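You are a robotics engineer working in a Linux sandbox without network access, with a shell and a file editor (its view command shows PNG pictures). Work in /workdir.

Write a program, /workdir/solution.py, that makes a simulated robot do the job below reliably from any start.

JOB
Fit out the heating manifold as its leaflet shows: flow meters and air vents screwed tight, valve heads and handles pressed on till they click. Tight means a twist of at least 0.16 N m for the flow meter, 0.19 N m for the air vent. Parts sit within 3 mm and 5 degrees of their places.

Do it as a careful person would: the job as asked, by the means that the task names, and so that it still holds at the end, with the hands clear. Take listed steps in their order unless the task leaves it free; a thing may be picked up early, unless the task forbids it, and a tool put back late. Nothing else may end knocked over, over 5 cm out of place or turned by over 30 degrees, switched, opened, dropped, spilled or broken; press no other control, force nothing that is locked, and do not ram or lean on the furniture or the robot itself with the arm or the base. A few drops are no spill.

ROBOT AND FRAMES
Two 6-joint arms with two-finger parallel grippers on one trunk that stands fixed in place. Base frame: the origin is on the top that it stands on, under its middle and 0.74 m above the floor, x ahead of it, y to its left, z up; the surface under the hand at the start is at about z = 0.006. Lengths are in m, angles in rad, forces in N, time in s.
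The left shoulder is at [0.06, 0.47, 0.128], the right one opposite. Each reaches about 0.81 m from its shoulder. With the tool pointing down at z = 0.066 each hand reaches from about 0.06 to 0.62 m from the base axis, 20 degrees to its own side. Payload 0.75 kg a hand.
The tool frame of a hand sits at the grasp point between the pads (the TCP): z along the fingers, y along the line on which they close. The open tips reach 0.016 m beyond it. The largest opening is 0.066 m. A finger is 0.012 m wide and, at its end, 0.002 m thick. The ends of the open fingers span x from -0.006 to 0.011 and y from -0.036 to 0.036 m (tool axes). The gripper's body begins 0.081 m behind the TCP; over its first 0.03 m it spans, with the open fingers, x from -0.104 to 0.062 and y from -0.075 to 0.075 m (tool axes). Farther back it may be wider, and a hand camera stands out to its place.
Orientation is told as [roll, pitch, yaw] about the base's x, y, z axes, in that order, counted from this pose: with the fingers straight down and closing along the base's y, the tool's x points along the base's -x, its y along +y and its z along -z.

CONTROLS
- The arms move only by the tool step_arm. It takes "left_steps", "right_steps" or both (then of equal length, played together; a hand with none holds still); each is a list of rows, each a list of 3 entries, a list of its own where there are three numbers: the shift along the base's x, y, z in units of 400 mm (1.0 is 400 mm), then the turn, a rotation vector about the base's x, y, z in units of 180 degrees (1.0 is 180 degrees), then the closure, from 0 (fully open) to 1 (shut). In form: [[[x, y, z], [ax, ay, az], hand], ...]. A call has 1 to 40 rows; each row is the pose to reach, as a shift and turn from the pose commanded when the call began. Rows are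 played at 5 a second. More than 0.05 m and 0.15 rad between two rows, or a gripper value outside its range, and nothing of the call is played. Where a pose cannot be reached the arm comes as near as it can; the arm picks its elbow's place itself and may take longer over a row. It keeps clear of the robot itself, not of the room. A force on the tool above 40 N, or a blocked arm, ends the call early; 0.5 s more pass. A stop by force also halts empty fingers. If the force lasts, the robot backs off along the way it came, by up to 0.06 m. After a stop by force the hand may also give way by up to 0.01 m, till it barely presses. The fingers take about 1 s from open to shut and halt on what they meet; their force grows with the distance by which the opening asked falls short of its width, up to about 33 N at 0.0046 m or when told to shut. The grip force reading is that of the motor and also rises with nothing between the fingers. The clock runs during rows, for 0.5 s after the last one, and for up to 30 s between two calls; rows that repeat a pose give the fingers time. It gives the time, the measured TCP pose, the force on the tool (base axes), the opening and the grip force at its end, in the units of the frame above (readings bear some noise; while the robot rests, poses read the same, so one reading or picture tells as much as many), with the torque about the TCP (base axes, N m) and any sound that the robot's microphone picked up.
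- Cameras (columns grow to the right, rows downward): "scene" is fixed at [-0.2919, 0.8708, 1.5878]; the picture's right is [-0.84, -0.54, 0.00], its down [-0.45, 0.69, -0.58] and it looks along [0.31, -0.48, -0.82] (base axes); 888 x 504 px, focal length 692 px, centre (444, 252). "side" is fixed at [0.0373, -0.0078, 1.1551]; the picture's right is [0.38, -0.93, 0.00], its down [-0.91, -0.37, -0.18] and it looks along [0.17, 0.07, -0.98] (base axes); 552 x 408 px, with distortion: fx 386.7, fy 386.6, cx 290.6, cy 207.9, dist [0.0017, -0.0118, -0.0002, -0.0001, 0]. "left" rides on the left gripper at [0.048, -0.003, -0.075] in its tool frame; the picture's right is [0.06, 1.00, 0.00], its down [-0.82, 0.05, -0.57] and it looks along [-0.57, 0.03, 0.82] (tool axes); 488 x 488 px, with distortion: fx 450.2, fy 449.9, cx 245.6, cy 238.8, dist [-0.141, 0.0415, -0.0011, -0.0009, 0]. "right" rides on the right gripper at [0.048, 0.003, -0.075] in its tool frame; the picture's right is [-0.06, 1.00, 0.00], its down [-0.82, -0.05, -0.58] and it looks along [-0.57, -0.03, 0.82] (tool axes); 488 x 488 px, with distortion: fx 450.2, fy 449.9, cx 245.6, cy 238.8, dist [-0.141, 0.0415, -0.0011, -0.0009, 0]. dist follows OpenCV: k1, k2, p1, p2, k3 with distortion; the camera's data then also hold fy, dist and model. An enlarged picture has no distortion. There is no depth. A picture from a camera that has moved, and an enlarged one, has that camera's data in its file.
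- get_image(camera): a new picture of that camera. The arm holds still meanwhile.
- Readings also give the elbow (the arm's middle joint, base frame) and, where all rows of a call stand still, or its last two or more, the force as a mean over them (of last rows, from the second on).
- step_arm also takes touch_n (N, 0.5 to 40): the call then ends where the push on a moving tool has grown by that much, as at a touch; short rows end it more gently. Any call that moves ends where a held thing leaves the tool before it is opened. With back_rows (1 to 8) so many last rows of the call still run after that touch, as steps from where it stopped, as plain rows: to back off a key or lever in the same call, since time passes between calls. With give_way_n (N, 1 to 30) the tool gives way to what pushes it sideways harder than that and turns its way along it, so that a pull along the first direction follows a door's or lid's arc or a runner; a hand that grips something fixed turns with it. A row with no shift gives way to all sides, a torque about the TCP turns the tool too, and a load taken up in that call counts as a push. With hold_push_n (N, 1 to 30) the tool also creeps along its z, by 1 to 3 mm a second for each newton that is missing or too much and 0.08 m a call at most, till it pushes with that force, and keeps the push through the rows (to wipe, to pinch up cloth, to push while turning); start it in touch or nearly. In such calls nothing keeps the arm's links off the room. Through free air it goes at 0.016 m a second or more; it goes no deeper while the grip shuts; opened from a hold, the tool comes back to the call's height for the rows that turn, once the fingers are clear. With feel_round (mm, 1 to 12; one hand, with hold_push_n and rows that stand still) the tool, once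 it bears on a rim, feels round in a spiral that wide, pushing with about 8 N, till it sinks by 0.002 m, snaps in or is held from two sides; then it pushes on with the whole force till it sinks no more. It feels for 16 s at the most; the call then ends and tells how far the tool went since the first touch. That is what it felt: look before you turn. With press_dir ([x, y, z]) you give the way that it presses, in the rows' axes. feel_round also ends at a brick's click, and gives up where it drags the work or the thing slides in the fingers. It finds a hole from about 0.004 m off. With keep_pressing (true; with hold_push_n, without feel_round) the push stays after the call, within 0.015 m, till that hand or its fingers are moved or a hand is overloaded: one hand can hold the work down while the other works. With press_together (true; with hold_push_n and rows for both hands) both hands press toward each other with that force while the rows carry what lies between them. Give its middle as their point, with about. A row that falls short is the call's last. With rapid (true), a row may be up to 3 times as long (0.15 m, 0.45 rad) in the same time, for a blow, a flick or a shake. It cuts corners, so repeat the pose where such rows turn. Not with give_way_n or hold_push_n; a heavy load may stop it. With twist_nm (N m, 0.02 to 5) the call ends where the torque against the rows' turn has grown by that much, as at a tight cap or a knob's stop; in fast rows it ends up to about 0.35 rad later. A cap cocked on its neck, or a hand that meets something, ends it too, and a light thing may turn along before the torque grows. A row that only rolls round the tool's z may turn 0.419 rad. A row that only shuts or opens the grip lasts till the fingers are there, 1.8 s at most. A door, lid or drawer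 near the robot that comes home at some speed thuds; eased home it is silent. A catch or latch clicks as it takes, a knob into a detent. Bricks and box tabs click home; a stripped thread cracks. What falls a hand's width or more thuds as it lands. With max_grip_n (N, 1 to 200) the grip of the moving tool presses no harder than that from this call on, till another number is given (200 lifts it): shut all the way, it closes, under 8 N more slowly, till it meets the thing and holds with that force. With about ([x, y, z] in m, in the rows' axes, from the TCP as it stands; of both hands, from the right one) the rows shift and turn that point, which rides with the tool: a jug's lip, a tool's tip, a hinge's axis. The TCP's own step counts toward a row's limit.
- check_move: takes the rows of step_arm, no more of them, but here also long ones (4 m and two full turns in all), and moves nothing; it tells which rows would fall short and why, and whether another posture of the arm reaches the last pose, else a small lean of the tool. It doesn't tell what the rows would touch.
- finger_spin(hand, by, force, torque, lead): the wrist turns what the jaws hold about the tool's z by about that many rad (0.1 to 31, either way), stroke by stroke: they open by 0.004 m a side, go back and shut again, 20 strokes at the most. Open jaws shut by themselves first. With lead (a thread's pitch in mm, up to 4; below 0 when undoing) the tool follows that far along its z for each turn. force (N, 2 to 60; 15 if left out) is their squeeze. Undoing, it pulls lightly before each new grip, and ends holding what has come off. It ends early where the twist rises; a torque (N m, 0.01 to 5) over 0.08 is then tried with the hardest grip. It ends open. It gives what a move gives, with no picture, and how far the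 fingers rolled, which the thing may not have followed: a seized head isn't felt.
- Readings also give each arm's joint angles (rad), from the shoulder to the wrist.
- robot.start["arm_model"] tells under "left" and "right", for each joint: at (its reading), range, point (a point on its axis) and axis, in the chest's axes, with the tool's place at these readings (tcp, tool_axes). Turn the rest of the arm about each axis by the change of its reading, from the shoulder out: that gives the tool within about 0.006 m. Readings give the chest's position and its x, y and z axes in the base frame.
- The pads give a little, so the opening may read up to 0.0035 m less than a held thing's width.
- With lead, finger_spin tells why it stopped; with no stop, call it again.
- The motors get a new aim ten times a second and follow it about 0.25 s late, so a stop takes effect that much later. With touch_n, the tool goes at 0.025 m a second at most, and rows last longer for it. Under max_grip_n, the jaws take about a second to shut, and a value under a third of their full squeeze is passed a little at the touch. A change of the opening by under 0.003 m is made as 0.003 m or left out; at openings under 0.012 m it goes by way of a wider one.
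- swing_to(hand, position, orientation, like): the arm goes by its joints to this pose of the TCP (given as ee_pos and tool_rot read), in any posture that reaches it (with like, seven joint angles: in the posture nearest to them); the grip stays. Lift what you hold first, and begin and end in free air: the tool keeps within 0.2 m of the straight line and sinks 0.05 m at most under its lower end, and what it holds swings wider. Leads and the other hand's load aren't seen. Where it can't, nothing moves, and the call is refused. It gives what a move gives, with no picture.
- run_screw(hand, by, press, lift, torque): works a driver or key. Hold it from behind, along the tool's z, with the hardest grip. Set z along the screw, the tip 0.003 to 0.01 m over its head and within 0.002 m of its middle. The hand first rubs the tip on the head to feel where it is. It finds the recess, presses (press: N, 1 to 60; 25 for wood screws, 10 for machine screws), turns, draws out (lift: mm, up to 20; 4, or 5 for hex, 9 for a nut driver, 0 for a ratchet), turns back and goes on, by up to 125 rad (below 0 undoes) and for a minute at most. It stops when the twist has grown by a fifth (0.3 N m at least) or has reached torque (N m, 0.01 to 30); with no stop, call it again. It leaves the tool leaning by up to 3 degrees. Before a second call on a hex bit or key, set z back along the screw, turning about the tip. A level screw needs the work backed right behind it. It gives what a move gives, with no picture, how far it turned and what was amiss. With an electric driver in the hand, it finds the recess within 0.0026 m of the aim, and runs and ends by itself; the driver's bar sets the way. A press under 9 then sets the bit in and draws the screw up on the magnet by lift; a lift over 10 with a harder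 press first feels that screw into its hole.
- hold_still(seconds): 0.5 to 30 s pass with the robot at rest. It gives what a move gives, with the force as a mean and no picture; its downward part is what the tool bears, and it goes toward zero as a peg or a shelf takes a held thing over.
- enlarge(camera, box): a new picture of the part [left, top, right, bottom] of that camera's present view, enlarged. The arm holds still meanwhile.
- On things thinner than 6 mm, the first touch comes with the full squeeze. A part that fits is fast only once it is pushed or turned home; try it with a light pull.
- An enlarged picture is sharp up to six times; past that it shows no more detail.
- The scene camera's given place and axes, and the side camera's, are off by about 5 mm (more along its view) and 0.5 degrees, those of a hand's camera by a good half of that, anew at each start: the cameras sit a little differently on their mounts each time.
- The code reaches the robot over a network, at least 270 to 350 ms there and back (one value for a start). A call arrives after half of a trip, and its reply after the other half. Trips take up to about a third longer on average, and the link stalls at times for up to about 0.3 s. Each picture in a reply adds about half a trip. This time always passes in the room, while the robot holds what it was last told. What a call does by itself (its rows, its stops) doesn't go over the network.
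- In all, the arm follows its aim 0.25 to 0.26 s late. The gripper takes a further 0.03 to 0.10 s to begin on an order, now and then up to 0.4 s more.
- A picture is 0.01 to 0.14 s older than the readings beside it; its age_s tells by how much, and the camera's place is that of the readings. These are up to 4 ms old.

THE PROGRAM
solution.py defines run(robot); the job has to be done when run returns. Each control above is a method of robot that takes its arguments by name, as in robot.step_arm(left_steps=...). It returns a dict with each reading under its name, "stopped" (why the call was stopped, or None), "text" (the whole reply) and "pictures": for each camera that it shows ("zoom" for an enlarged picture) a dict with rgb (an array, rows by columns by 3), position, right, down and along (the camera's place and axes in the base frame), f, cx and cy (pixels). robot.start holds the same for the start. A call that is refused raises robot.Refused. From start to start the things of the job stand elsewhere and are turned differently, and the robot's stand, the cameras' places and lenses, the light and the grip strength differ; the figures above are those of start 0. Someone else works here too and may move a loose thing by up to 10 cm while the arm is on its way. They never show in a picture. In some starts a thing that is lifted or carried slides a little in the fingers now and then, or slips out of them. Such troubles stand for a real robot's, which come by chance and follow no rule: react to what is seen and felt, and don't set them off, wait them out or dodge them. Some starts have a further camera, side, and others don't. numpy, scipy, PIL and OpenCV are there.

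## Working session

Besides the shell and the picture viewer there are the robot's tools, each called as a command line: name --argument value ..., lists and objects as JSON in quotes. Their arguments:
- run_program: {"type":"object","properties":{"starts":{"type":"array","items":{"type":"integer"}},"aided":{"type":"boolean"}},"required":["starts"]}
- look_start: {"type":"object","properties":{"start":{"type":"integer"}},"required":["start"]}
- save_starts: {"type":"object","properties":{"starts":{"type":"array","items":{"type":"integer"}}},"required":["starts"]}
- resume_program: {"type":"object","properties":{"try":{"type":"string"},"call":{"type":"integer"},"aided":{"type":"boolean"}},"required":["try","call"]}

Start 0 reads:
t: 0.0
left_ee_pos: [0.3089, 0.1731, 0.265]
left_tool_rot: [0.016, 0.012, -0.002]
left_wrist_force: [-0.4, -0.5, 0.0]
left_ft_torque: [-0.02, 0.01, 0.0]
left_grip_width: 0.066
left_finger_force: 0.1
left_joint angles: [0.873, 0.12, 0.0, 1.297, 0.0, 1.745, 0.869]
left_elbow: [0.121, 0.3971, 0.4189]
right_ee_pos: [0.3402, -0.0906, 0.2636]
right_tool_rot: [-0.017, 0.014, 0.009]
right_wrist_force: [-0.5, 0.3, 0.7]
right_ft_torque: [0.01, 0.01, -0.01]
right_grip_width: 0.066
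right_finger_force: 0.0
right_joint angles: [0.934, 0.483, 0.0, 0.757, 0.002, 1.923, 0.925]
right_elbow: [0.1739, -0.3149, 0.3658]
chest position: [0.0001, -0.0001, 0.1282]
chest axes: [[1.0, 0.0004, 0.0], [-0.0004, 1.0, 0.0], [0.0, 0.0, 1.0]]
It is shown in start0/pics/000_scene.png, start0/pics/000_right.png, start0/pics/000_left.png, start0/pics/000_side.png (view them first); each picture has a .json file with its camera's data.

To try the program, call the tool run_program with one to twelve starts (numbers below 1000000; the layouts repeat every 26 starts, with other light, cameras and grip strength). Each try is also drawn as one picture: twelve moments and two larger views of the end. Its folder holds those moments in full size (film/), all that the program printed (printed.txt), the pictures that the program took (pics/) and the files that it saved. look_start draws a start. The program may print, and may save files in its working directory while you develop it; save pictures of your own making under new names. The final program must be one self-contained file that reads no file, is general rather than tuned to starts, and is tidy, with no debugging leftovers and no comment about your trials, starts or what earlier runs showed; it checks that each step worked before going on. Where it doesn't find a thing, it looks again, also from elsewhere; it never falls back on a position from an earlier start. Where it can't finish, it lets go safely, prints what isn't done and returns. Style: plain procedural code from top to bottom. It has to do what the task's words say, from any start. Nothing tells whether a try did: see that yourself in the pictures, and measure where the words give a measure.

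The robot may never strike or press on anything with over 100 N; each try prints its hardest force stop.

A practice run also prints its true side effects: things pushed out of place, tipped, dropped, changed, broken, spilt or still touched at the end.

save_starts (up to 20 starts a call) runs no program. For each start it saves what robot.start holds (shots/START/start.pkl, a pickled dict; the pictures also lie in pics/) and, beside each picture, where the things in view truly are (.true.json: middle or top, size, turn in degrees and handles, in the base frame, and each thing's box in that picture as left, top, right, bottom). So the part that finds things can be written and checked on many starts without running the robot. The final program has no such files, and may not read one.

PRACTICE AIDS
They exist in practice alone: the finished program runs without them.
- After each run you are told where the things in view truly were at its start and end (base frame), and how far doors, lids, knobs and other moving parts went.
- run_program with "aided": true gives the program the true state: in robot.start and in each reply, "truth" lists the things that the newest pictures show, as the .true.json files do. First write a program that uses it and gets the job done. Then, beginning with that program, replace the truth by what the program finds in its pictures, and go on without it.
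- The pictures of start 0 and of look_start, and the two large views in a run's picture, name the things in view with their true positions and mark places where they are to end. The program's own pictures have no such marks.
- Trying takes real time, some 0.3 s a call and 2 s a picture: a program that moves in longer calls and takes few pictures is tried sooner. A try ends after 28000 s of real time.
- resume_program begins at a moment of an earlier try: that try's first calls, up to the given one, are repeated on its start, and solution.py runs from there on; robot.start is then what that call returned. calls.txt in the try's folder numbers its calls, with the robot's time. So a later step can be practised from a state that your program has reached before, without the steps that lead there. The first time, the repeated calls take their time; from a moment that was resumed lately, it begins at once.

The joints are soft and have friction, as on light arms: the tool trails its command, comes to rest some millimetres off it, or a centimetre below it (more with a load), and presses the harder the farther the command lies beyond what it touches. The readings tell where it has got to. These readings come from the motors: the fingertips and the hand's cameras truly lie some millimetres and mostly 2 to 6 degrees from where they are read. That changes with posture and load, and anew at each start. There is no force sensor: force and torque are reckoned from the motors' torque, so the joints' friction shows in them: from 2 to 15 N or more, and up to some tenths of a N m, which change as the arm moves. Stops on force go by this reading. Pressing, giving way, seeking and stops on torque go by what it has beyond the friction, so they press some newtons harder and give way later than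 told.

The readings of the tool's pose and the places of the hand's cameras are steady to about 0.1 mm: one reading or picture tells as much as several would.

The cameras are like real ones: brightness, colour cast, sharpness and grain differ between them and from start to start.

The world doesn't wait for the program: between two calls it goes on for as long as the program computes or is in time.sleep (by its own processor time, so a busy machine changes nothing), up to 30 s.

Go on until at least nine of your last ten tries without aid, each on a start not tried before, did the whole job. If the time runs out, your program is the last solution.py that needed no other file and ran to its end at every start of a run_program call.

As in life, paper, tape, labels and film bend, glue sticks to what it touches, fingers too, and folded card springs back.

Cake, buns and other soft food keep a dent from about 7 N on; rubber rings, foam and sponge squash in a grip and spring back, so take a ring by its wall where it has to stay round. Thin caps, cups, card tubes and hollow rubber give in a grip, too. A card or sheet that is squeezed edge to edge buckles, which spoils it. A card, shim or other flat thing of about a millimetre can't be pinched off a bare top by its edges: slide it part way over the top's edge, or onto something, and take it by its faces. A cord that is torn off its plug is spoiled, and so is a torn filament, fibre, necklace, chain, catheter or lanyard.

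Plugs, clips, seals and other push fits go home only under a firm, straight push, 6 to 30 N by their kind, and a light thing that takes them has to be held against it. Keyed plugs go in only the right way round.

```bash
cd /workdir; ls -laR . | head -50; for f in start0/pics/*.json; do echo $f; cat $f; echo; done; nproc; free -g; python3 -c "import cv2, scipy, numpy; print(cv2.__version__, scipy.__version__, numpy.__version__)"
```

```text
.:
total 16
drwxr-xr-x  4 agent agent 4096 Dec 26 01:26 .
drwxr-xr-x 22 root  root  4096 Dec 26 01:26 ..
drwxr-xr-x  2 agent agent 4096 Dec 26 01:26 pics
drwxr-xr-x  3 agent agent 4096 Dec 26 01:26 start0

./pics:
total 8
drwxr-xr-x 2 agent agent 4096 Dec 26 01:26 .
drwxr-xr-x 4 agent agent 4096 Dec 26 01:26 ..

./start0:
total 12
drwxr-xr-x 3 agent agent 4096 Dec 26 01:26 .
drwxr-xr-x 4 agent agent 4096 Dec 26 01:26 ..
drwxr-xr-x 2 agent agent 4096 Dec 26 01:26 pics

./start0/pics:
total 1640
drwxr-xr-x 2 agent agent   4096 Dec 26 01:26 .
drwxr-xr-x 3 agent agent   4096 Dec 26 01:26 ..
-rw-r--r-- 1 agent agent    274 Jan  1  1970 000_left.json
-rw-r--r-- 1 agent agent 271755 Jan  1  1970 000_left.png
-rw-r--r-- 1 agent agent    280 Jan  1  1970 000_right.json
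-rw-r--r-- 1 agent agent 312686 Jan  1  1970 000_right.png
-rw-r--r-- 1 agent agent    200 Jan  1  1970 000_scene.json
-rw-r--r-- 1 agent agent 703085 Jan  1  1970 000_scene.png
-rw-r--r-- 1 agent agent    278 Jan  1  1970 000_side.json
-rw-r--r-- 1 agent agent 360116 Jan  1  1970 000_side.png
start0/pics/000_left.json
{"position": [0.2621, 0.1697, 0.3406], "right": [-0.0584, 0.9981, 0.0165], "down": [0.8253, 0.039, 0.5634], "along": [0.5617, 0.0466, -0.826], "f": 450.2, "cx": 245.6, "cy": 238.8, "fy": 449.9, "dist": [-0.141, 0.0415, -0.0011, -0.0009, 0], "model": "radial", "age_s": 0.05}
start0/pics/000_right.json
{"position": [0.2934, -0.0869, 0.3391], "right": [0.0503, 0.9985, -0.0182], "down": [0.8261, -0.0314, 0.5627], "along": [0.5612, -0.0434, -0.8265], "f": 450.2, "cx": 245.6, "cy": 238.8, "fy": 449.9, "dist": [-0.141, 0.0415, -0.0011, -0.0009, 0], "model": "radial", "age_s": 0.044}
start0/pics/000_scene.json
{"position": [-0.2919, 0.8708, 1.5878], "right": [-0.8389, -0.5443, 0.0], "down": [-0.4451, 0.6861, -0.5755], "along": [0.3132, -0.4828, -0.8178], "f": 692.4, "cx": 444.0, "cy": 252.0, "age_s": 0.045}
start0/pics/000_side.json
{"position": [0.0373, -0.0078, 1.1551], "right": [0.3755, -0.9268, 0.0], "down": [-0.9117, -0.3694, -0.1796], "along": [0.1664, 0.0674, -0.9837], "f": 386.7, "cx": 290.6, "cy": 207.9, "fy": 386.6, "dist": [0.0017, -0.0118, -0.0002, -0.0001, 0], "model": "radial", "age_s": 0.04}
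2
               total        used        free      shared  buff/cache   available
Mem:               3           0           3           0           0           3
Swap:              0           0           0
4.12.0 1.16.1 2.3.5
```

View /workdir/start0/pics/000_scene.png

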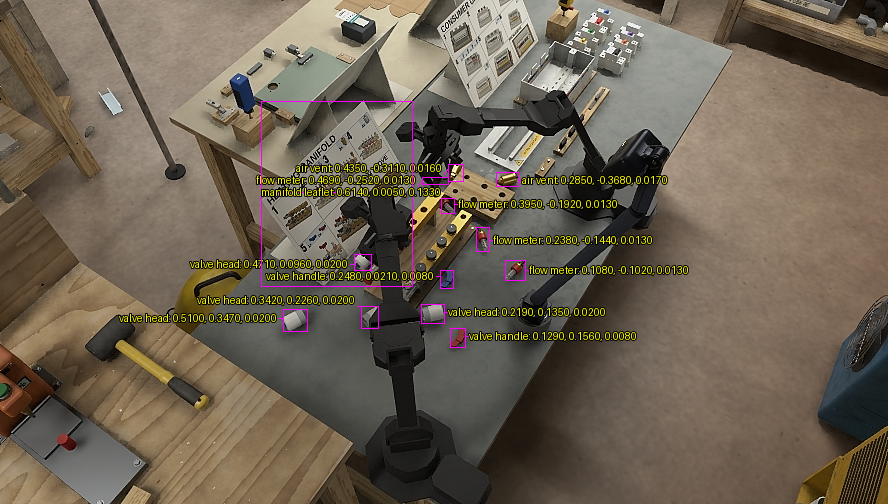

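View /workdir/start0/pics/000_side.png

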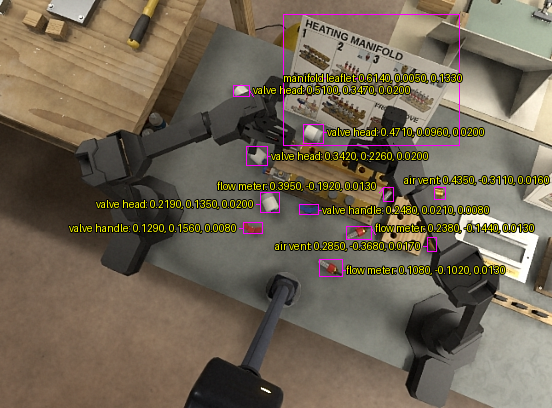

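View /workdir/start0/pics/000_left.png

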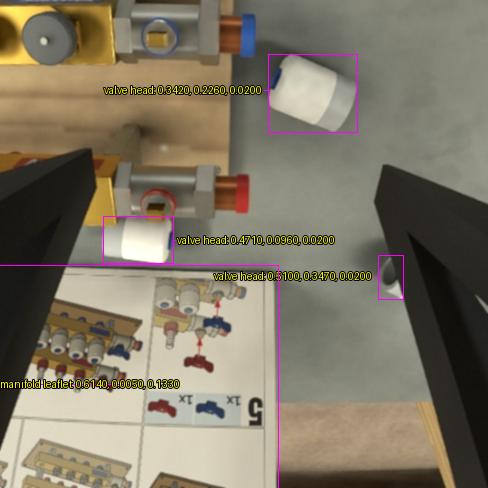

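View /workdir/start0/pics/000_right.png

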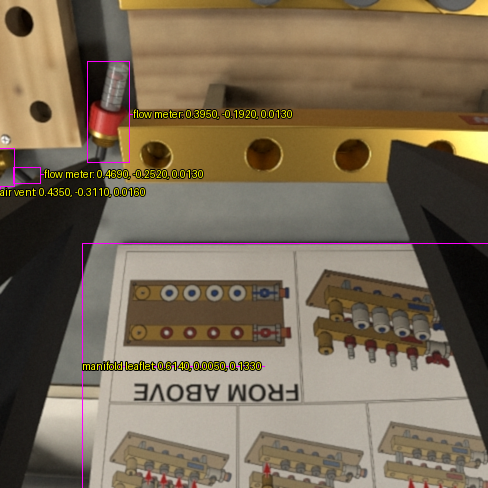

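save_starts --starts '[0,1,2,3,4,5,6,7,8,9,10,11,12]'

```text
shots/0: start.pkl, pics/000_scene.true.json, pics/000_right.true.json, pics/000_left.true.json, pics/000_side.true.json
shots/1: start.pkl, pics/000_scene.true.json, pics/000_right.true.json, pics/000_left.true.json, pics/000_side.true.json
shots/2: start.pkl, pics/000_scene.true.json, pics/000_right.true.json, pics/000_left.true.json, pics/000_side.true.json
shots/3: start.pkl, pics/000_scene.true.json, pics/000_right.true.json, pics/000_left.true.json, pics/000_side.true.json
shots/4: start.pkl, pics/000_scene.true.json, pics/000_right.true.json, pics/000_left.true.json, pics/000_side.true.json
shots/5: start.pkl, pics/000_scene.true.json, pics/000_right.true.json, pics/000_left.true.json, pics/000_side.true.json
shots/6: start.pkl, pics/000_scene.true.json, pics/000_right.true.json, pics/000_left.true.json, pics/000_side.true.json
shots/7: start.pkl, pics/000_scene.true.json, pics/000_right.true.json, pics/000_left.true.json, pics/000_side.true.json
shots/8: start.pkl, pics/000_scene.true.json, pics/000_right.true.json, pics/000_left.true.json, pics/000_side.true.json
shots/9: start.pkl, pics/000_scene.true.json, pics/000_right.true.json, pics/000_left.true.json, pics/000_side.true.json
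shots/10: start.pkl, pics/000_scene.true.json, pics/000_right.true.json, pics/000_left.true.json, pics/000_side.true.json
shots/11: start.pkl, pics/000_scene.true.json, pics/000_right.true.json, pics/000_left.true.json, pics/000_side.true.json
shots/12: start.pkl, pics/000_scene.true.json, pics/000_right.true.json, pics/000_left.true.json, pics/000_side.true.json
```

look_start --start 1

```text
t: 0.0
left_ee_pos: [0.3045, 0.1801, 0.2647]
left_tool_rot: [0.016, 0.014, -0.003]
left_wrist_force: [-1.0, -0.4, 0.2]
left_ft_torque: [0.03, 0.01, -0.01]
left_grip_width: 0.066
left_finger_force: 0.0
left_joint angles: [0.869, 0.093, 0.0, 1.335, 0.002, 1.737, 0.866]
left_elbow: [0.116, 0.4041, 0.4211]
right_ee_pos: [0.3231, -0.1403, 0.2647]
right_tool_rot: [-0.016, 0.012, 0.008]
right_wrist_force: [-0.5, -1.2, -0.2]
right_ft_torque: [0.01, 0.01, 0.0]
right_grip_width: 0.066
right_finger_force: 0.1
right_joint angles: [0.897, 0.248, 0.0, 1.121, 0.0, 1.792, 0.887]
right_elbow: [0.142, -0.3669, 0.404]
chest position: [0.0001, 0.0, 0.1281]
chest axes: [[1.0, 0.0004, 0.0], [-0.0004, 1.0, 0.0], [0.0, 0.0, 1.0]]
pictures: runs/002_start1/pics/000_scene.png, runs/002_start1/pics/000_right.png, runs/002_start1/pics/000_left.png, runs/002_start1/pics/000_side.png
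```

save_starts --starts '[13,14,15,16,17,18,19,20,21,22,23,24,25]'

```text
shots/13: start.pkl, pics/000_scene.true.json, pics/000_right.true.json, pics/000_left.true.json, pics/000_side.true.json
shots/14: start.pkl, pics/000_scene.true.json, pics/000_right.true.json, pics/000_left.true.json, pics/000_side.true.json
shots/15: start.pkl, pics/000_scene.true.json, pics/000_right.true.json, pics/000_left.true.json, pics/000_side.true.json
shots/16: start.pkl, pics/000_scene.true.json, pics/000_right.true.json, pics/000_left.true.json, pics/000_side.true.json
shots/17: start.pkl, pics/000_scene.true.json, pics/000_right.true.json, pics/000_left.true.json, pics/000_side.true.json
shots/18: start.pkl, pics/000_scene.true.json, pics/000_right.true.json, pics/000_left.true.json, pics/000_side.true.json
shots/19: start.pkl, pics/000_scene.true.json, pics/000_right.true.json, pics/000_left.true.json, pics/000_side.true.json
shots/20: start.pkl, pics/000_scene.true.json, pics/000_right.true.json, pics/000_left.true.json, pics/000_side.true.json
shots/21: start.pkl, pics/000_scene.true.json, pics/000_right.true.json, pics/000_left.true.json, pics/000_side.true.json
shots/22: start.pkl, pics/000_scene.true.json, pics/000_right.true.json, pics/000_left.true.json, pics/000_side.true.json
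shots/23: start.pkl, pics/000_scene.true.json, pics/000_right.true.json, pics/000_left.true.json, pics/000_side.true.json
shots/24: start.pkl, pics/000_scene.true.json, pics/000_right.true.json, pics/000_left.true.json, pics/000_side.true.json
shots/25: start.pkl, pics/000_scene.true.json, pics/000_right.true.json, pics/000_left.true.json, pics/000_side.true.json
```

```bash
cd /workdir; ls shots/0 shots/0/pics; for f in shots/0/pics/*.true.json; do echo $f; cat $f; echo; done; python3 -c "
import pickle
d=pickle.load(open('shots/0/start.pkl','rb'))
for k,v in d.items():
    if k=='pictures':
        for c,p in v.items(): print(c,{a:(b if a!='rgb' else b.shape) for a,b in p.items()})
    else: print(k,repr(v))
"
```

```text
shots/0:
pics
start.pkl

shots/0/pics:
000_left.json
000_left.png
000_left.true.json
000_right.json
000_right.png
000_right.true.json
000_scene.json
000_scene.png
000_scene.true.json
000_side.json
000_side.png
000_side.true.json
shots/0/pics/000_left.true.json
{"time_s": 0.0, "things": [{"name": "flow meter", "centre": [0.469, -0.252, 0.013], "size": [0.026, 0.026, 0.078], "yaw": 133.0, "tilt": 90, "foot_top_z": [-0.003, 0.028]}, {"name": "flow meter", "centre": [0.395, -0.192, 0.013], "size": [0.026, 0.026, 0.078], "yaw": -109.0, "tilt": 90, "foot_top_z": [-0.003, 0.028]}, {"name": "flow meter", "centre": [0.238, -0.144, 0.013], "size": [0.026, 0.026, 0.078], "yaw": -133.0, "tilt": 90, "foot_top_z": [-0.003, 0.028]}, {"name": "flow meter", "centre": [0.108, -0.102, 0.013], "size": [0.026, 0.026, 0.078], "yaw": 80.0, "tilt": 90, "foot_top_z": [0.0, 0.026]}, {"name": "air vent", "centre": [0.285, -0.368, 0.017], "size": [0.034, 0.034, 0.066], "yaw": -30.0, "tilt": 88, "foot_top_z": [-0.004, 0.038]}, {"name": "air vent", "centre": [0.435, -0.311, 0.016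], "size": [0.034, 0.034, 0.066], "yaw": -176.0, "tilt": 88, "foot_top_z": [-0.005, 0.037]}, {"name": "valve head", "centre": [0.471, 0.096, 0.02], "size": [0.04, 0.04, 0.055], "yaw": -96.0, "tilt": 90, "foot_top_z": [0.0, 0.04], "box": [103, 216, 173, 263]}, {"name": "valve head", "centre": [0.342, 0.226, 0.02], "size": [0.04, 0.04, 0.055], "yaw": 71.0, "tilt": 90, "foot_top_z": [0.0, 0.04], "box": [268, 54, 357, 132]}, {"name": "valve head", "centre": [0.219, 0.135, 0.02], "size": [0.04, 0.04, 0.055], "yaw": 137.0, "tilt": 90, "foot_top_z": [-0.004, 0.044]}, {"name": "valve head", "centre": [0.51, 0.347, 0.02], "size": [0.04, 0.04, 0.055], "yaw": -115.0, "tilt": 90, "foot_top_z": [0.0, 0.04], "box": [378, 255, 403, 299]}, {"name": "valve handle", "centre": [0.129, 0.156, 0.008], "size": [0.056, 0.016, 0.026], "yaw": 93.0, "tilt": 90, "foot_top_z": [0.0, 0.016]}, {"name": "valve handle", "centre": [0.248, 0.021, 0.008], "size": [0.056, 0.016, 0.026], "yaw": 103.0, "tilt": 90, "foot_top_z": [0.0, 0.016]}, {"name": "manifold leaflet", "centre": [0.614, 0.005, 0.133], "size": [0.42, 0.193, 0.265], "yaw": -90.0, "tilt": 0, "foot_top_z": [0.0, 0.265], "box": [-15, 265, 278, 498]}]}
shots/0/pics/000_right.true.json
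{"time_s": 0.0, "things": [{"name": "flow meter", "centre": [0.469, -0.252, 0.013], "size": [0.026, 0.026, 0.078], "yaw": 133.0, "tilt": 90, "foot_top_z": [-0.003, 0.028], "box": [13, 167, 40, 183]}, {"name": "flow meter", "centre": [0.395, -0.192, 0.013], "size": [0.026, 0.026, 0.078], "yaw": -109.0, "tilt": 90, "foot_top_z": [-0.003, 0.028], "box": [87, 61, 129, 162]}, {"name": "flow meter", "centre": [0.238, -0.144, 0.013], "size": [0.026, 0.026, 0.078], "yaw": -133.0, "tilt": 90, "foot_top_z": [-0.003, 0.028]}, {"name": "flow meter", "centre": [0.108, -0.102, 0.013], "size": [0.026, 0.026, 0.078], "yaw": 80.0, "tilt": 90, "foot_top_z": [0.0, 0.026]}, {"name": "air vent", "centre": [0.285, -0.368, 0.017], "size": [0.034, 0.034, 0.066], "yaw": -30.0, "tilt": 88, "foot_top_z": [-0.004, 0.038]}, {"name": "air vent", "centre": [0.435, -0.311, 0.016], "size": [0.034, 0.034, 0.066], "yaw": -176.0, "tilt": 88, "foot_top_z": [-0.005, 0.037], "box": [-15, 148, 14, 186]}, {"name": "valve head", "centre": [0.471, 0.096, 0.02], "size": [0.04, 0.04, 0.055], "yaw": -96.0, "tilt": 90, "foot_top_z": [0.0, 0.04]}, {"name": "valve head", "centre": [0.342, 0.226, 0.02], "size": [0.04, 0.04, 0.055], "yaw": 71.0, "tilt": 90, "foot_top_z": [0.0, 0.04]}, {"name": "valve head", "centre": [0.219, 0.135, 0.02], "size": [0.04, 0.04, 0.055], "yaw": 137.0, "tilt": 90, "foot_top_z": [-0.004, 0.044]}, {"name": "valve head", "centre": [0.51, 0.347, 0.02], "size": [0.04, 0.04, 0.055], "yaw": -115.0, "tilt": 90, "foot_top_z": [0.0, 0.04]}, {"name": "valve handle", "centre": [0.129, 0.156, 0.008], "size": [0.056, 0.016, 0.026], "yaw": 93.0, "tilt": 90, "foot_top_z": [0.0, 0.016]}, {"name": "valve handle", "centre": [0.248, 0.021, 0.008], "size": [0.056, 0.016, 0.026], "yaw": 103.0, "tilt": 90, "foot_top_z":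 [0.0, 0.016]}, {"name": "manifold leaflet", "centre": [0.614, 0.005, 0.133], "size": [0.42, 0.193, 0.265], "yaw": -90.0, "tilt": 0, "foot_top_z": [0.0, 0.265], "box": [82, 243, 505, 494]}]}
shots/0/pics/000_scene.true.json
{"time_s": 0.0, "things": [{"name": "flow meter", "centre": [0.469, -0.252, 0.013], "size": [0.026, 0.026, 0.078], "yaw": 133.0, "tilt": 90, "foot_top_z": [-0.003, 0.028], "box": [422, 177, 448, 184]}, {"name": "flow meter", "centre": [0.395, -0.192, 0.013], "size": [0.026, 0.026, 0.078], "yaw": -109.0, "tilt": 90, "foot_top_z": [-0.003, 0.028], "box": [441, 198, 454, 213]}, {"name": "flow meter", "centre": [0.238, -0.144, 0.013], "size": [0.026, 0.026, 0.078], "yaw": -133.0, "tilt": 90, "foot_top_z": [-0.003, 0.028], "box": [476, 227, 489, 251]}, {"name": "flow meter", "centre": [0.108, -0.102, 0.013], "size": [0.026, 0.026, 0.078], "yaw": 80.0, "tilt": 90, "foot_top_z": [0.0, 0.026], "box": [505, 260, 525, 280]}, {"name": "air vent", "centre": [0.285, -0.368, 0.017], "size": [0.034, 0.034, 0.066], "yaw": -30.0, "tilt": 88, "foot_top_z": [-0.004, 0.038], "box": [496, 172, 518, 186]}, {"name": "air vent", "centre": [0.435, -0.311, 0.016], "size": [0.034, 0.034, 0.066], "yaw": -176.0, "tilt": 88, "foot_top_z": [-0.005, 0.037], "box": [448, 164, 463, 181]}, {"name": "valve head", "centre": [0.471, 0.096, 0.02], "size": [0.04, 0.04, 0.055], "yaw": -96.0, "tilt": 90, "foot_top_z": [0.0, 0.04], "box": [354, 254, 371, 270]}, {"name": "valve head", "centre": [0.342, 0.226, 0.02], "size": [0.04, 0.04, 0.055], "yaw": 71.0, "tilt": 90, "foot_top_z": [0.0, 0.04], "box": [361, 306, 378, 328]}, {"name": "valve head", "centre": [0.219, 0.135, 0.02], "size": [0.04, 0.04, 0.055], "yaw": 137.0, "tilt": 90, "foot_top_z": [-0.004, 0.044], "box": [421, 304, 444, 323]}, {"name":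 "valve head", "centre": [0.51, 0.347, 0.02], "size": [0.04, 0.04, 0.055], "yaw": -115.0, "tilt": 90, "foot_top_z": [0.0, 0.04], "box": [283, 309, 307, 331]}, {"name": "valve handle", "centre": [0.129, 0.156, 0.008], "size": [0.056, 0.016, 0.026], "yaw": 93.0, "tilt": 90, "foot_top_z": [0.0, 0.016], "box": [450, 328, 465, 347]}, {"name": "valve handle", "centre": [0.248, 0.021, 0.008], "size": [0.056, 0.016, 0.026], "yaw": 103.0, "tilt": 90, "foot_top_z": [0.0, 0.016], "box": [440, 270, 453, 288]}, {"name": "manifold leaflet", "centre": [0.614, 0.005, 0.133], "size": [0.42, 0.193, 0.265], "yaw": -90.0, "tilt": 0, "foot_top_z": [0.0, 0.265], "box": [261, 101, 412, 286]}]}
shots/0/pics/000_side.true.json
{"time_s": 0.0, "things": [{"name": "flow meter", "centre": [0.469, -0.252, 0.013], "size": [0.026, 0.026, 0.078], "yaw": 133.0, "tilt": 90, "foot_top_z": [-0.003, 0.028]}, {"name": "flow meter", "centre": [0.395, -0.192, 0.013], "size": [0.026, 0.026, 0.078], "yaw": -109.0, "tilt": 90, "foot_top_z": [-0.003, 0.028], "box": [383, 187, 393, 201]}, {"name": "flow meter", "centre": [0.238, -0.144, 0.013], "size": [0.026, 0.026, 0.078], "yaw": -133.0, "tilt": 90, "foot_top_z": [-0.003, 0.028], "box": [346, 226, 371, 239]}, {"name": "flow meter", "centre": [0.108, -0.102, 0.013], "size": [0.026, 0.026, 0.078], "yaw": 80.0, "tilt": 90, "foot_top_z": [0.0, 0.026], "box": [319, 259, 342, 276]}, {"name": "air vent", "centre": [0.285, -0.368, 0.017], "size": [0.034, 0.034, 0.066], "yaw": -30.0, "tilt": 88, "foot_top_z": [-0.004, 0.038], "box": [427, 237, 436, 251]}, {"name": "air vent", "centre": [0.435, -0.311, 0.016], "size": [0.034, 0.034, 0.066], "yaw": -176.0, "tilt": 88, "foot_top_z": [-0.005, 0.037], "box": [434, 187, 445, 199]}, {"name": "valve head", "centre": [0.471, 0.096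, 0.02], "size": [0.04, 0.04, 0.055], "yaw": -96.0, "tilt": 90, "foot_top_z": [0.0, 0.04], "box": [303, 124, 323, 143]}, {"name": "valve head", "centre": [0.342, 0.226, 0.02], "size": [0.04, 0.04, 0.055], "yaw": 71.0, "tilt": 90, "foot_top_z": [0.0, 0.04], "box": [246, 146, 267, 165]}, {"name": "valve head", "centre": [0.219, 0.135, 0.02], "size": [0.04, 0.04, 0.055], "yaw": 137.0, "tilt": 90, "foot_top_z": [-0.004, 0.044], "box": [260, 192, 279, 212]}, {"name": "valve head", "centre": [0.51, 0.347, 0.02], "size": [0.04, 0.04, 0.055], "yaw": -115.0, "tilt": 90, "foot_top_z": [0.0, 0.04], "box": [233, 85, 249, 96]}, {"name": "valve handle", "centre": [0.129, 0.156, 0.008], "size": [0.056, 0.016, 0.026], "yaw": 93.0, "tilt": 90, "foot_top_z": [0.0, 0.016], "box": [243, 222, 262, 233]}, {"name": "valve handle", "centre": [0.248, 0.021, 0.008], "size": [0.056, 0.016, 0.026], "yaw": 103.0, "tilt": 90, "foot_top_z": [0.0, 0.016], "box": [299, 204, 318, 214]}, {"name": "manifold leaflet", "centre": [0.614, 0.005, 0.133], "size": [0.42, 0.193, 0.265], "yaw": -90.0, "tilt": 0, "foot_top_z": [0.0, 0.265], "box": [283, 14, 459, 145]}]}
stopped None
text 't: 0.0\nleft_ee_pos: [0.3089, 0.1731, 0.265]\nleft_tool_rot: [0.016, 0.012, -0.002]\nleft_wrist_force: [-0.4, -0.5, 0.0]\nleft_ft_torque: [-0.02, 0.01, 0.0]\nleft_grip_width: 0.066\nleft_finger_force: 0.1\nleft_joint angles: [0.873, 0.12, 0.0, 1.297, 0.0, 1.745, 0.869]\nleft_elbow: [0.121, 0.3971, 0.4189]\nright_ee_pos: [0.3402, -0.0906, 0.2636]\nright_tool_rot: [-0.017, 0.014, 0.009]\nright_wrist_force: [-0.5, 0.3, 0.7]\nright_ft_torque: [0.01, 0.01, -0.01]\nright_grip_width: 0.066\nright_finger_force: 0.0\nright_joint angles: [0.934, 0.483, 0.0, 0.757, 0.002, 1.923, 0.925]\nright_elbow: [0.1739, -0.3149, 0.3658]\nchest position: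 [0.0001, -0.0001, 0.1282]\nchest axes: [[1.0, 0.0004, 0.0], [-0.0004, 1.0, 0.0], [0.0, 0.0, 1.0]]'
t 0.0
left_ee_pos [0.3089, 0.1731, 0.265]
left_tool_rot [0.016, 0.012, -0.002]
left_wrist_force [-0.4, -0.5, 0.0]
left_ft_torque [-0.02, 0.01, 0.0]
left_grip_width 0.066
left_finger_force 0.1
left_joint angles [0.873, 0.12, 0.0, 1.297, 0.0, 1.745, 0.869]
left_elbow [0.121, 0.3971, 0.4189]
right_ee_pos [0.3402, -0.0906, 0.2636]
right_tool_rot [-0.017, 0.014, 0.009]
right_wrist_force [-0.5, 0.3, 0.7]
right_ft_torque [0.01, 0.01, -0.01]
right_grip_width 0.066
right_finger_force 0.0
right_joint angles [0.934, 0.483, 0.0, 0.757, 0.002, 1.923, 0.925]
right_elbow [0.1739, -0.3149, 0.3658]
chest position [0.0001, -0.0001, 0.1282]
chest axes [[1.0, 0.0004, 0.0], [-0.0004, 1.0, 0.0], [0.0, 0.0, 1.0]]
scene {'position': array([-0.2919,  0.8708,  1.5878]), 'right': array([-0.8389, -0.5443,  0.    ]), 'down': array([-0.4451,  0.6861, -0.5755]), 'along': array([ 0.3132, -0.4828, -0.8178]), 'f': 692.4, 'cx': 444.0, 'cy': 252.0, 'age_s': 0.045, 'rgb': (504, 888, 3)}
right {'position': array([ 0.2934, -0.0869,  0.3391]), 'right': array([ 0.0503,  0.9985, -0.0182]), 'down': array([ 0.8261, -0.0314,  0.5627]), 'along': array([ 0.5612, -0.0434, -0.8265]), 'f': 450.2, 'cx': 245.6, 'cy': 238.8, 'fy': 449.9, 'dist': array([-0.141 ,  0.0415, -0.0011, -0.0009,  0.    ]), 'model': 'radial', 'age_s': 0.044, 'rgb': (488, 488, 3)}
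left {'position': array([0.2621, 0.1697, 0.3406]), 'right': array([-0.0584,  0.9981,  0.0165]), 'down': array([0.8253, 0.039 , 0.5634]), 'along': array([ 0.5617,  0.0466, -0.826 ]), 'f': 450.2, 'cx': 245.6, 'cy': 238.8, 'fy': 449.9, 'dist': array([-0.141 ,  0.0415, -0.0011, -0.0009,  0.    ]), 'model': 'radial', 'age_s': 0.05, 'rgb': (488, 488, 3)}
side {'position': array([ 0.0373, -0.0078,  1.1551]), 'right': array([ 0.3755, -0.9268,  0.    ]), 'down': array([-0.9117, -0.3694, -0.1796]), 'along': array([ 0.1664,  0.0674, -0.9837]), 'f': 386.7, 'cx': 290.6, 'cy': 207.9, 'fy': 386.6, 'dist': array([ 0.0017, -0.0118, -0.0002, -0.0001,  0.    ]), 'model': 'radial', 'age_s': 0.04, 'rgb': (408, 552, 3)}
arm_model {'left': {'at': [0.87336, 0.1206, 0.0, 1.29643, -0.00017, 1.74533, 0.86987], 'range': [[-3.05433, 3.05433], [-1.81514, 1.22173], [0.0, 0.0], [0.03491, 3.10669], [-3.05433, 3.05433], [-1.8326, 2.19911], [-3.05433, 3.05433]], 'point': [[0.06, 0.47, -0.048], [0.06, 0.47, 0.0], [0.06, 0.47, 0.0], [0.1211, 0.397, 0.2907], [0.2481, 0.2456, 0.3213], [0.3116, 0.1698, 0.3367], [0.3102, 0.1715, 0.2319]], 'axis': [[0.0, 0.0, -1.0], [0.7665, 0.6423, 0.0], [0.0, 0.0, 0.0], [0.7665, 0.6423, 0.0], [-0.6347, 0.7574, -0.1532], [0.7664, 0.6423, 0.0002], [0.0132, -0.0161, 0.9998]], 'slides': [False, False, False, False, False, False, False], 'tcp': [0.309, 0.173, 0.137], 'tool_axes': [[-0.9999, 0.0026, 0.0124], [0.0028, 0.9999, 0.016], [-0.0124, 0.0161, -0.9998]]}, 'right': {'at': [0.9341, 0.48328, 0.0, 0.75782, 0.00105, 1.923, 0.92555], 'range': [[-3.05433, 3.05433], [-1.81514, 1.22173], [0.0, 0.0], [0.03491, 3.10669], [-3.05433, 3.05433], [-1.8326, 2.19911], [-3.05433, 3.05433]], 'point': [[0.06, -0.47, -0.048], [0.06, -0.47, 0.0], [0.06, -0.47, 0.0], [0.1742, -0.3155, 0.238], [0.2867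, -0.1634, 0.3028], [0.343, -0.0873, 0.3352], [0.3415, -0.0891, 0.2304]], 'axis': [[0.0, 0.0, 1.0], [-0.8041, 0.5945, 0.0], [0.0, 0.0, 0.0], [-0.8041, 0.5945, 0.0], [0.5625, 0.7608, 0.3238], [-0.8043, 0.5942, 0.001], [-0.0142, -0.0176, -0.9997]], 'slides': [False, False, False, False, False, False, False], 'tcp': [0.3402, -0.0908, 0.1355], 'tool_axes': [[-0.9999, -0.0081, 0.0135], [-0.0083, 0.9998, -0.0174], [-0.0134, -0.0176, -0.9998]]}}
```

```bash
cd /workdir; mkdir -p tmp; cat > tmp/mont.py <<'E'
import pickle,cv2,numpy as np,sys
ims=[]
for s in range(26):
    d=pickle.load(open(f'shots/{s}/start.pkl','rb'))
    p=d['pictures']
    print(s,list(p.keys()),[ (k,p[k]['rgb'].shape, np.round(p[k]['position'],2), p[k]['f']) for k in p if k in('scene','side')], d['left_ee_pos'],d['right_ee_pos'], d['chest position'])
E
python3 tmp/mont.py; cat shots/1/pics/000_scene.true.json | python3 -c "
import json,sys
for t in json.load(sys.stdin)['things']: print(t)"
```

```text
0 ['scene', 'right', 'left', 'side'] [('scene', (504, 888, 3), array([-0.29,  0.87,  1.59]), 692.4), ('side', (408, 552, 3), array([ 0.04, -0.01,  1.16]), 386.7)] [0.3089, 0.1731, 0.265] [0.3402, -0.0906, 0.2636] [0.0001, -0.0001, 0.1282]
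1 ['scene', 'right', 'left', 'side'] [('scene', (504, 888, 3), array([-0.25, -0.43,  0.78]), 563.1), ('side', (408, 552, 3), array([0.1 , 0.26, 1.07]), 481.2)] [0.3045, 0.1801, 0.2647] [0.3231, -0.1403, 0.2647] [0.0001, 0.0, 0.1281]
2 ['scene', 'right', 'left', 'side'] [('scene', (504, 888, 3), array([-0.08, -0.49,  0.98]), 596.2), ('side', (408, 552, 3), array([0.16, 0.04, 1.2 ]), 412.8)] [0.3481, 0.3085, 0.2655] [0.3003, -0.47, 0.3243] [0.0001, -0.0001, 0.1279]
3 ['scene', 'right', 'left', 'side'] [('scene', (504, 888, 3), array([-0.06, -0.56,  0.91]), 619.9), ('side', (408, 552, 3), array([-0.09,  0.  ,  1.47]), 571.2)] [0.388, 0.32, 0.2651] [0.3004, -0.4704, 0.3241] [-0.0001, -0.0, 0.128]
4 ['scene', 'right', 'left', 'side'] [('scene', (504, 888, 3), array([ 0.88, -0.63,  1.15]), 692.4), ('side', (408, 552, 3), array([-0.18,  0.83,  1.15]), 571.2)] [0.3109, 0.1686, 0.2648] [0.2746, -0.0885, 0.2969] [-0.0002, -0.0001, 0.1281]
5 ['scene', 'right', 'left', 'side'] [('scene', (504, 888, 3), array([-0.4 ,  0.84,  0.96]), 692.4), ('side', (408, 552, 3), array([-0.04,  0.24,  1.03]), 471.1)] [0.3025, 0.1837, 0.2651] [0.3298, -0.1247, 0.2638] [-0.0, 0.0001, 0.1282]
6 ['scene', 'right', 'left', 'side'] [('scene', (504, 888, 3), array([-0.41,  0.98,  1.58]), 692.4), ('side', (408, 552, 3), array([0.02, 0.02, 1.16]), 484.5)] [0.3333, 0.2538, 0.2651] [0.2811, -0.0599, 0.2635] [0.0002, -0.0, 0.1281]
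7 ['scene', 'right', 'left', 'side'] [('scene', (504, 888, 3), array([-0.65, -1.09,  1.14]), 692.4), ('side', (408, 552, 3), array([-0.14, -0.02,  1.07]), 571.2)] [0.2807, 0.0686, 0.29] [0.3083, -0.1722, 0.2653] [-0.0, 0.0001, 0.128]
8 ['scene', 'right', 'left', 'side'] [('scene', (504, 888, 3), array([-0.33, -0.95,  1.5 ]), 692.4), ('side', (408, 552, 3), array([-0.12,  0.17,  1.53]), 571.2)] [0.2978, 0.1914, 0.2648] [0.3332, -0.116, 0.2641] [-0.0001, 0.0001, 0.128]
9 ['scene', 'right', 'left', 'side'] [('scene', (504, 888, 3), array([-0.04,  1.05,  0.93]), 692.4), ('side', (408, 552, 3), array([ 0.31, -0.24,  1.46]), 571.2)] [0.339, 0.0985, 0.2633] [0.3194, -0.1497, 0.265] [-0.0, -0.0001, 0.1281]
10 ['scene', 'right', 'left', 'side'] [('scene', (504, 888, 3), array([-0.17, -0.53,  1.03]), 692.4), ('side', (408, 552, 3), array([0.25, 0.01, 1.31]), 512.3)] [0.2811, 0.3425, 0.3243] [0.3001, -0.4694, 0.3239] [0.0001, -0.0001, 0.128]
11 ['scene', 'right', 'left', 'side'] [('scene', (504, 888, 3), array([0.68, 0.8 , 1.11]), 691.0), ('side', (408, 552, 3), array([-0.05,  0.04,  1.07]), 559.8)] [0.303, 0.1833, 0.2651] [0.3202, -0.1483, 0.2643] [-0.0001, -0.0, 0.128]
12 ['scene', 'right', 'left', 'side'] [('scene', (504, 888, 3), array([-0.13, -0.53,  0.95]), 629.9), ('side', (408, 552, 3), array([0.07, 0.22, 1.12]), 428.5)] [0.3111, 0.1685, 0.2995] [0.3352, -0.1078, 0.2638] [0.0002, 0.0, 0.128]
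13 ['scene', 'right', 'left', 'side'] [('scene', (504, 888, 3), array([-0.06, -0.51,  0.95]), 541.9), ('side', (408, 552, 3), array([ 0.29, -0.19,  1.48]), 571.2)] [0.2843, 0.2118, 0.2916] [0.3006, -0.4696, 0.3245] [-0.0, -0.0001, 0.1279]
14 ['scene', 'right', 'left', 'side'] [('scene', (504, 888, 3), array([-0.18, -0.59,  1.22]), 692.4), ('side', (408, 552, 3), array([0.08, 0.2 , 1.11]), 431.9)] [0.2875, 0.0306, 0.2631] [0.3062, -0.1767, 0.2651] [-0.0003, 0.0001, 0.1279]
15 ['scene', 'right', 'left', 'side'] [('scene', (504, 888, 3), array([ 0.93, -0.4 ,  0.67]), 621.4), ('side', (408, 552, 3), array([ 0.03, -0.07,  1.15]), 445.9)] [0.3488, 0.2862, 0.2656] [0.2851, -0.0384, 0.2632] [0.0001, -0.0001, 0.128]
16 ['scene', 'right', 'left', 'side'] [('scene', (504, 888, 3), array([-0.22, -0.93,  1.48]), 692.4), ('side', (408, 552, 3), array([0.33, 0.07, 1.11]), 354.9)] [0.3321, 0.1218, 0.2641] [0.3237, -0.1397, 0.2645] [0.0, -0.0, 0.1282]
17 ['scene', 'right', 'left', 'side'] [('scene', (504, 888, 3), array([-0.14,  0.35,  0.93]), 581.7), ('side', (408, 552, 3), array([-0.15, -0.25,  1.4 ]), 571.2)] [0.3121, 0.2799, 0.3367] [0.3, -0.4694, 0.3244] [0.0, -0.0, 0.128]
18 ['scene', 'right', 'left', 'side'] [('scene', (504, 888, 3), array([ 1.04, -0.13,  0.71]), 597.5), ('side', (408, 552, 3), array([-0.01,  0.98,  0.37]), 571.2)] [0.3335, 0.1175, 0.2639] [0.3033, -0.1803, 0.2658] [-0.0002, 0.0001, 0.128]
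19 ['scene', 'right', 'left', 'side'] [('scene', (504, 888, 3), array([ 1.  , -0.26,  1.18]), 692.4), ('side', (408, 552, 3), array([-0.07, -0.18,  1.04]), 517.3)] [0.274, 0.0922, 0.3044] [0.3371, -0.2471, 0.2657] [0.0, -0.0, 0.1281]
20 ['scene', 'right', 'left', 'side'] [('scene', (504, 888, 3), array([0.77, 0.38, 0.82]), 525.1), ('side', (408, 552, 3), array([0.07, 0.29, 1.03]), 429.1)] [0.4138, 0.421, 0.2652] [0.2862, -0.0307, 0.2634] [-0.0001, -0.0001, 0.1281]
21 ['scene', 'right', 'left', 'side'] [('scene', (504, 888, 3), array([0.63, 0.77, 0.68]), 557.0), ('side', (408, 552, 3), array([-0.02,  0.13,  1.14]), 488.0)] [0.2981, 0.1909, 0.2653] [0.2796, -0.0686, 0.2639] [-0.0, 0.0, 0.1281]
22 ['scene', 'right', 'left', 'side'] [('scene', (504, 888, 3), array([-0.07, -0.59,  0.9 ]), 692.4), ('side', (408, 552, 3), array([-0.09, -0.01,  1.47]), 571.2)] [0.285, 0.0473, 0.2641] [0.3015, -0.1842, 0.2654] [0.0001, -0.0001, 0.1282]
23 ['scene', 'right', 'left', 'side'] [('scene', (504, 888, 3), array([-0.02, -0.56,  0.92]), 581.2), ('side', (408, 552, 3), array([-0.16, -0.03,  1.44]), 571.2)] [0.3558, 0.4095, 0.3158] [0.3004, -0.4701, 0.3243] [-0.0002, 0.0001, 0.1279]
24 ['scene', 'right', 'left', 'side'] [('scene', (504, 888, 3), array([-0.35,  0.62,  1.2 ]), 692.4), ('side', (408, 552, 3), array([0.5 , 0.2 , 1.44]), 571.2)] [0.3284, 0.1315, 0.2638] [0.313, -0.163, 0.2643] [-0.0003, 0.0, 0.128]
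25 ['scene', 'right', 'left', 'side'] [('scene', (504, 888, 3), array([-0.27, -0.49,  0.85]), 563.4), ('side', (408, 552, 3), array([0.  , 0.24, 1.09]), 453.0)] [0.3624, 0.3947, 0.31] [0.3003, -0.4697, 0.3246] [0.0, 0.0, 0.1279]
{'name': 'flow meter', 'centre': [0.177, -0.243, 0.013], 'size': [0.026, 0.026, 0.078], 'yaw': -125.0, 'tilt': 90, 'foot_top_z': [0.0, 0.026], 'box': [549, 395, 574, 445]}
{'name': 'flow meter', 'centre': [0.212, 0.035, 0.013], 'size': [0.026, 0.026, 0.078], 'yaw': 89.0, 'tilt': 90, 'foot_top_z': [0.0, 0.026], 'box': [429, 289, 463, 318]}
{'name': 'flow meter', 'centre': [0.096, 0.04, 0.013], 'size': [0.026, 0.026, 0.078], 'yaw': -123.0, 'tilt': 90, 'foot_top_z': [0.0, 0.026], 'box': [386, 320, 403, 360]}
{'name': 'flow meter', 'centre': [0.314, -0.262, 0.013], 'size': [0.026, 0.026, 0.078], 'yaw': -125.0, 'tilt': 90, 'foot_top_z': [0.0, 0.026], 'box': [612, 351, 636, 395]}
{'name': 'air vent', 'centre': [0.384, -0.089, 0.016], 'size': [0.034, 0.034, 0.066], 'yaw': -72.0, 'tilt': 88, 'foot_top_z': [-0.005, 0.037], 'box': [548, 276, 575, 305]}
{'name': 'air vent', 'centre': [0.479, 0.039, 0.017], 'size': [0.034, 0.034, 0.066], 'yaw': 170.0, 'tilt': 88, 'foot_top_z': [-0.003, 0.036], 'box': [536, 220, 555, 232]}
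{'name': 'valve head', 'centre': [0.156, 0.14, 0.02], 'size': [0.04, 0.04, 0.055], 'yaw': 83.0, 'tilt': 90, 'foot_top_z': [0.0, 0.04], 'box': [366, 268, 399, 302]}
{'name': 'valve head', 'centre': [0.47, 0.206, 0.02], 'size': [0.04, 0.04, 0.055], 'yaw': -44.0, 'tilt': 90, 'foot_top_z': [0.0, 0.04], 'box': [477, 185, 490, 193]}
{'name': 'valve head', 'centre': [0.179, 0.361, 0.02], 'size': [0.04, 0.04, 0.055], 'yaw': -1.0, 'tilt': 90, 'foot_top_z': [0.0, 0.04], 'box': [307, 208, 339, 236]}
{'name': 'valve head', 'centre': [0.338, 0.351, 0.02], 'size': [0.04, 0.04, 0.055], 'yaw': 167.0, 'tilt': 90, 'foot_top_z': [0.0, 0.04], 'box': [370, 179, 399, 203]}
{'name': 'valve handle', 'centre': [0.075, 0.333, 0.008], 'size': [0.056, 0.016, 0.026], 'yaw': 93.0, 'tilt': 90, 'foot_top_z': [0.0, 0.016], 'box': [279, 248, 301, 267]}
{'name': 'valve handle', 'centre': [0.34, 0.421, 0.008], 'size': [0.056, 0.016, 0.026], 'yaw': 146.0, 'tilt': 90, 'foot_top_z': [0.0, 0.016], 'box': [354, 175, 379, 187]}
{'name': 'cover screw', 'centre': [0.215, -0.355, 0.016], 'size': [0.009, 0.009, 0.018], 'yaw': -90.0, 'tilt': 0, 'foot_top_z': [0.007, 0.025], 'box': [638, 446, 645, 454]}
{'name': 'manifold leaflet', 'centre': [0.614, 0.105, 0.133], 'size': [0.42, 0.193, 0.265], 'yaw': -90.0, 'tilt': 0, 'foot_top_z': [0.0, 0.265], 'box': [456, 40, 691, 263]}
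{'name': 'cover screw', 'centre': [0.215, -0.395, 0.016], 'size': [0.009, 0.009, 0.018], 'yaw': -90.0, 'tilt': 0, 'foot_top_z': [0.007, 0.025], 'box': [664, 466, 671, 474]}
{'name': 'consumer unit cover', 'centre': [0.355, -0.43, 0.013], 'size': [0.232, 0.15, 0.025], 'yaw': -90.0, 'tilt': 0, 'foot_top_z': [0.0, 0.025], 'box': [639, 358, 836, 504]}
```

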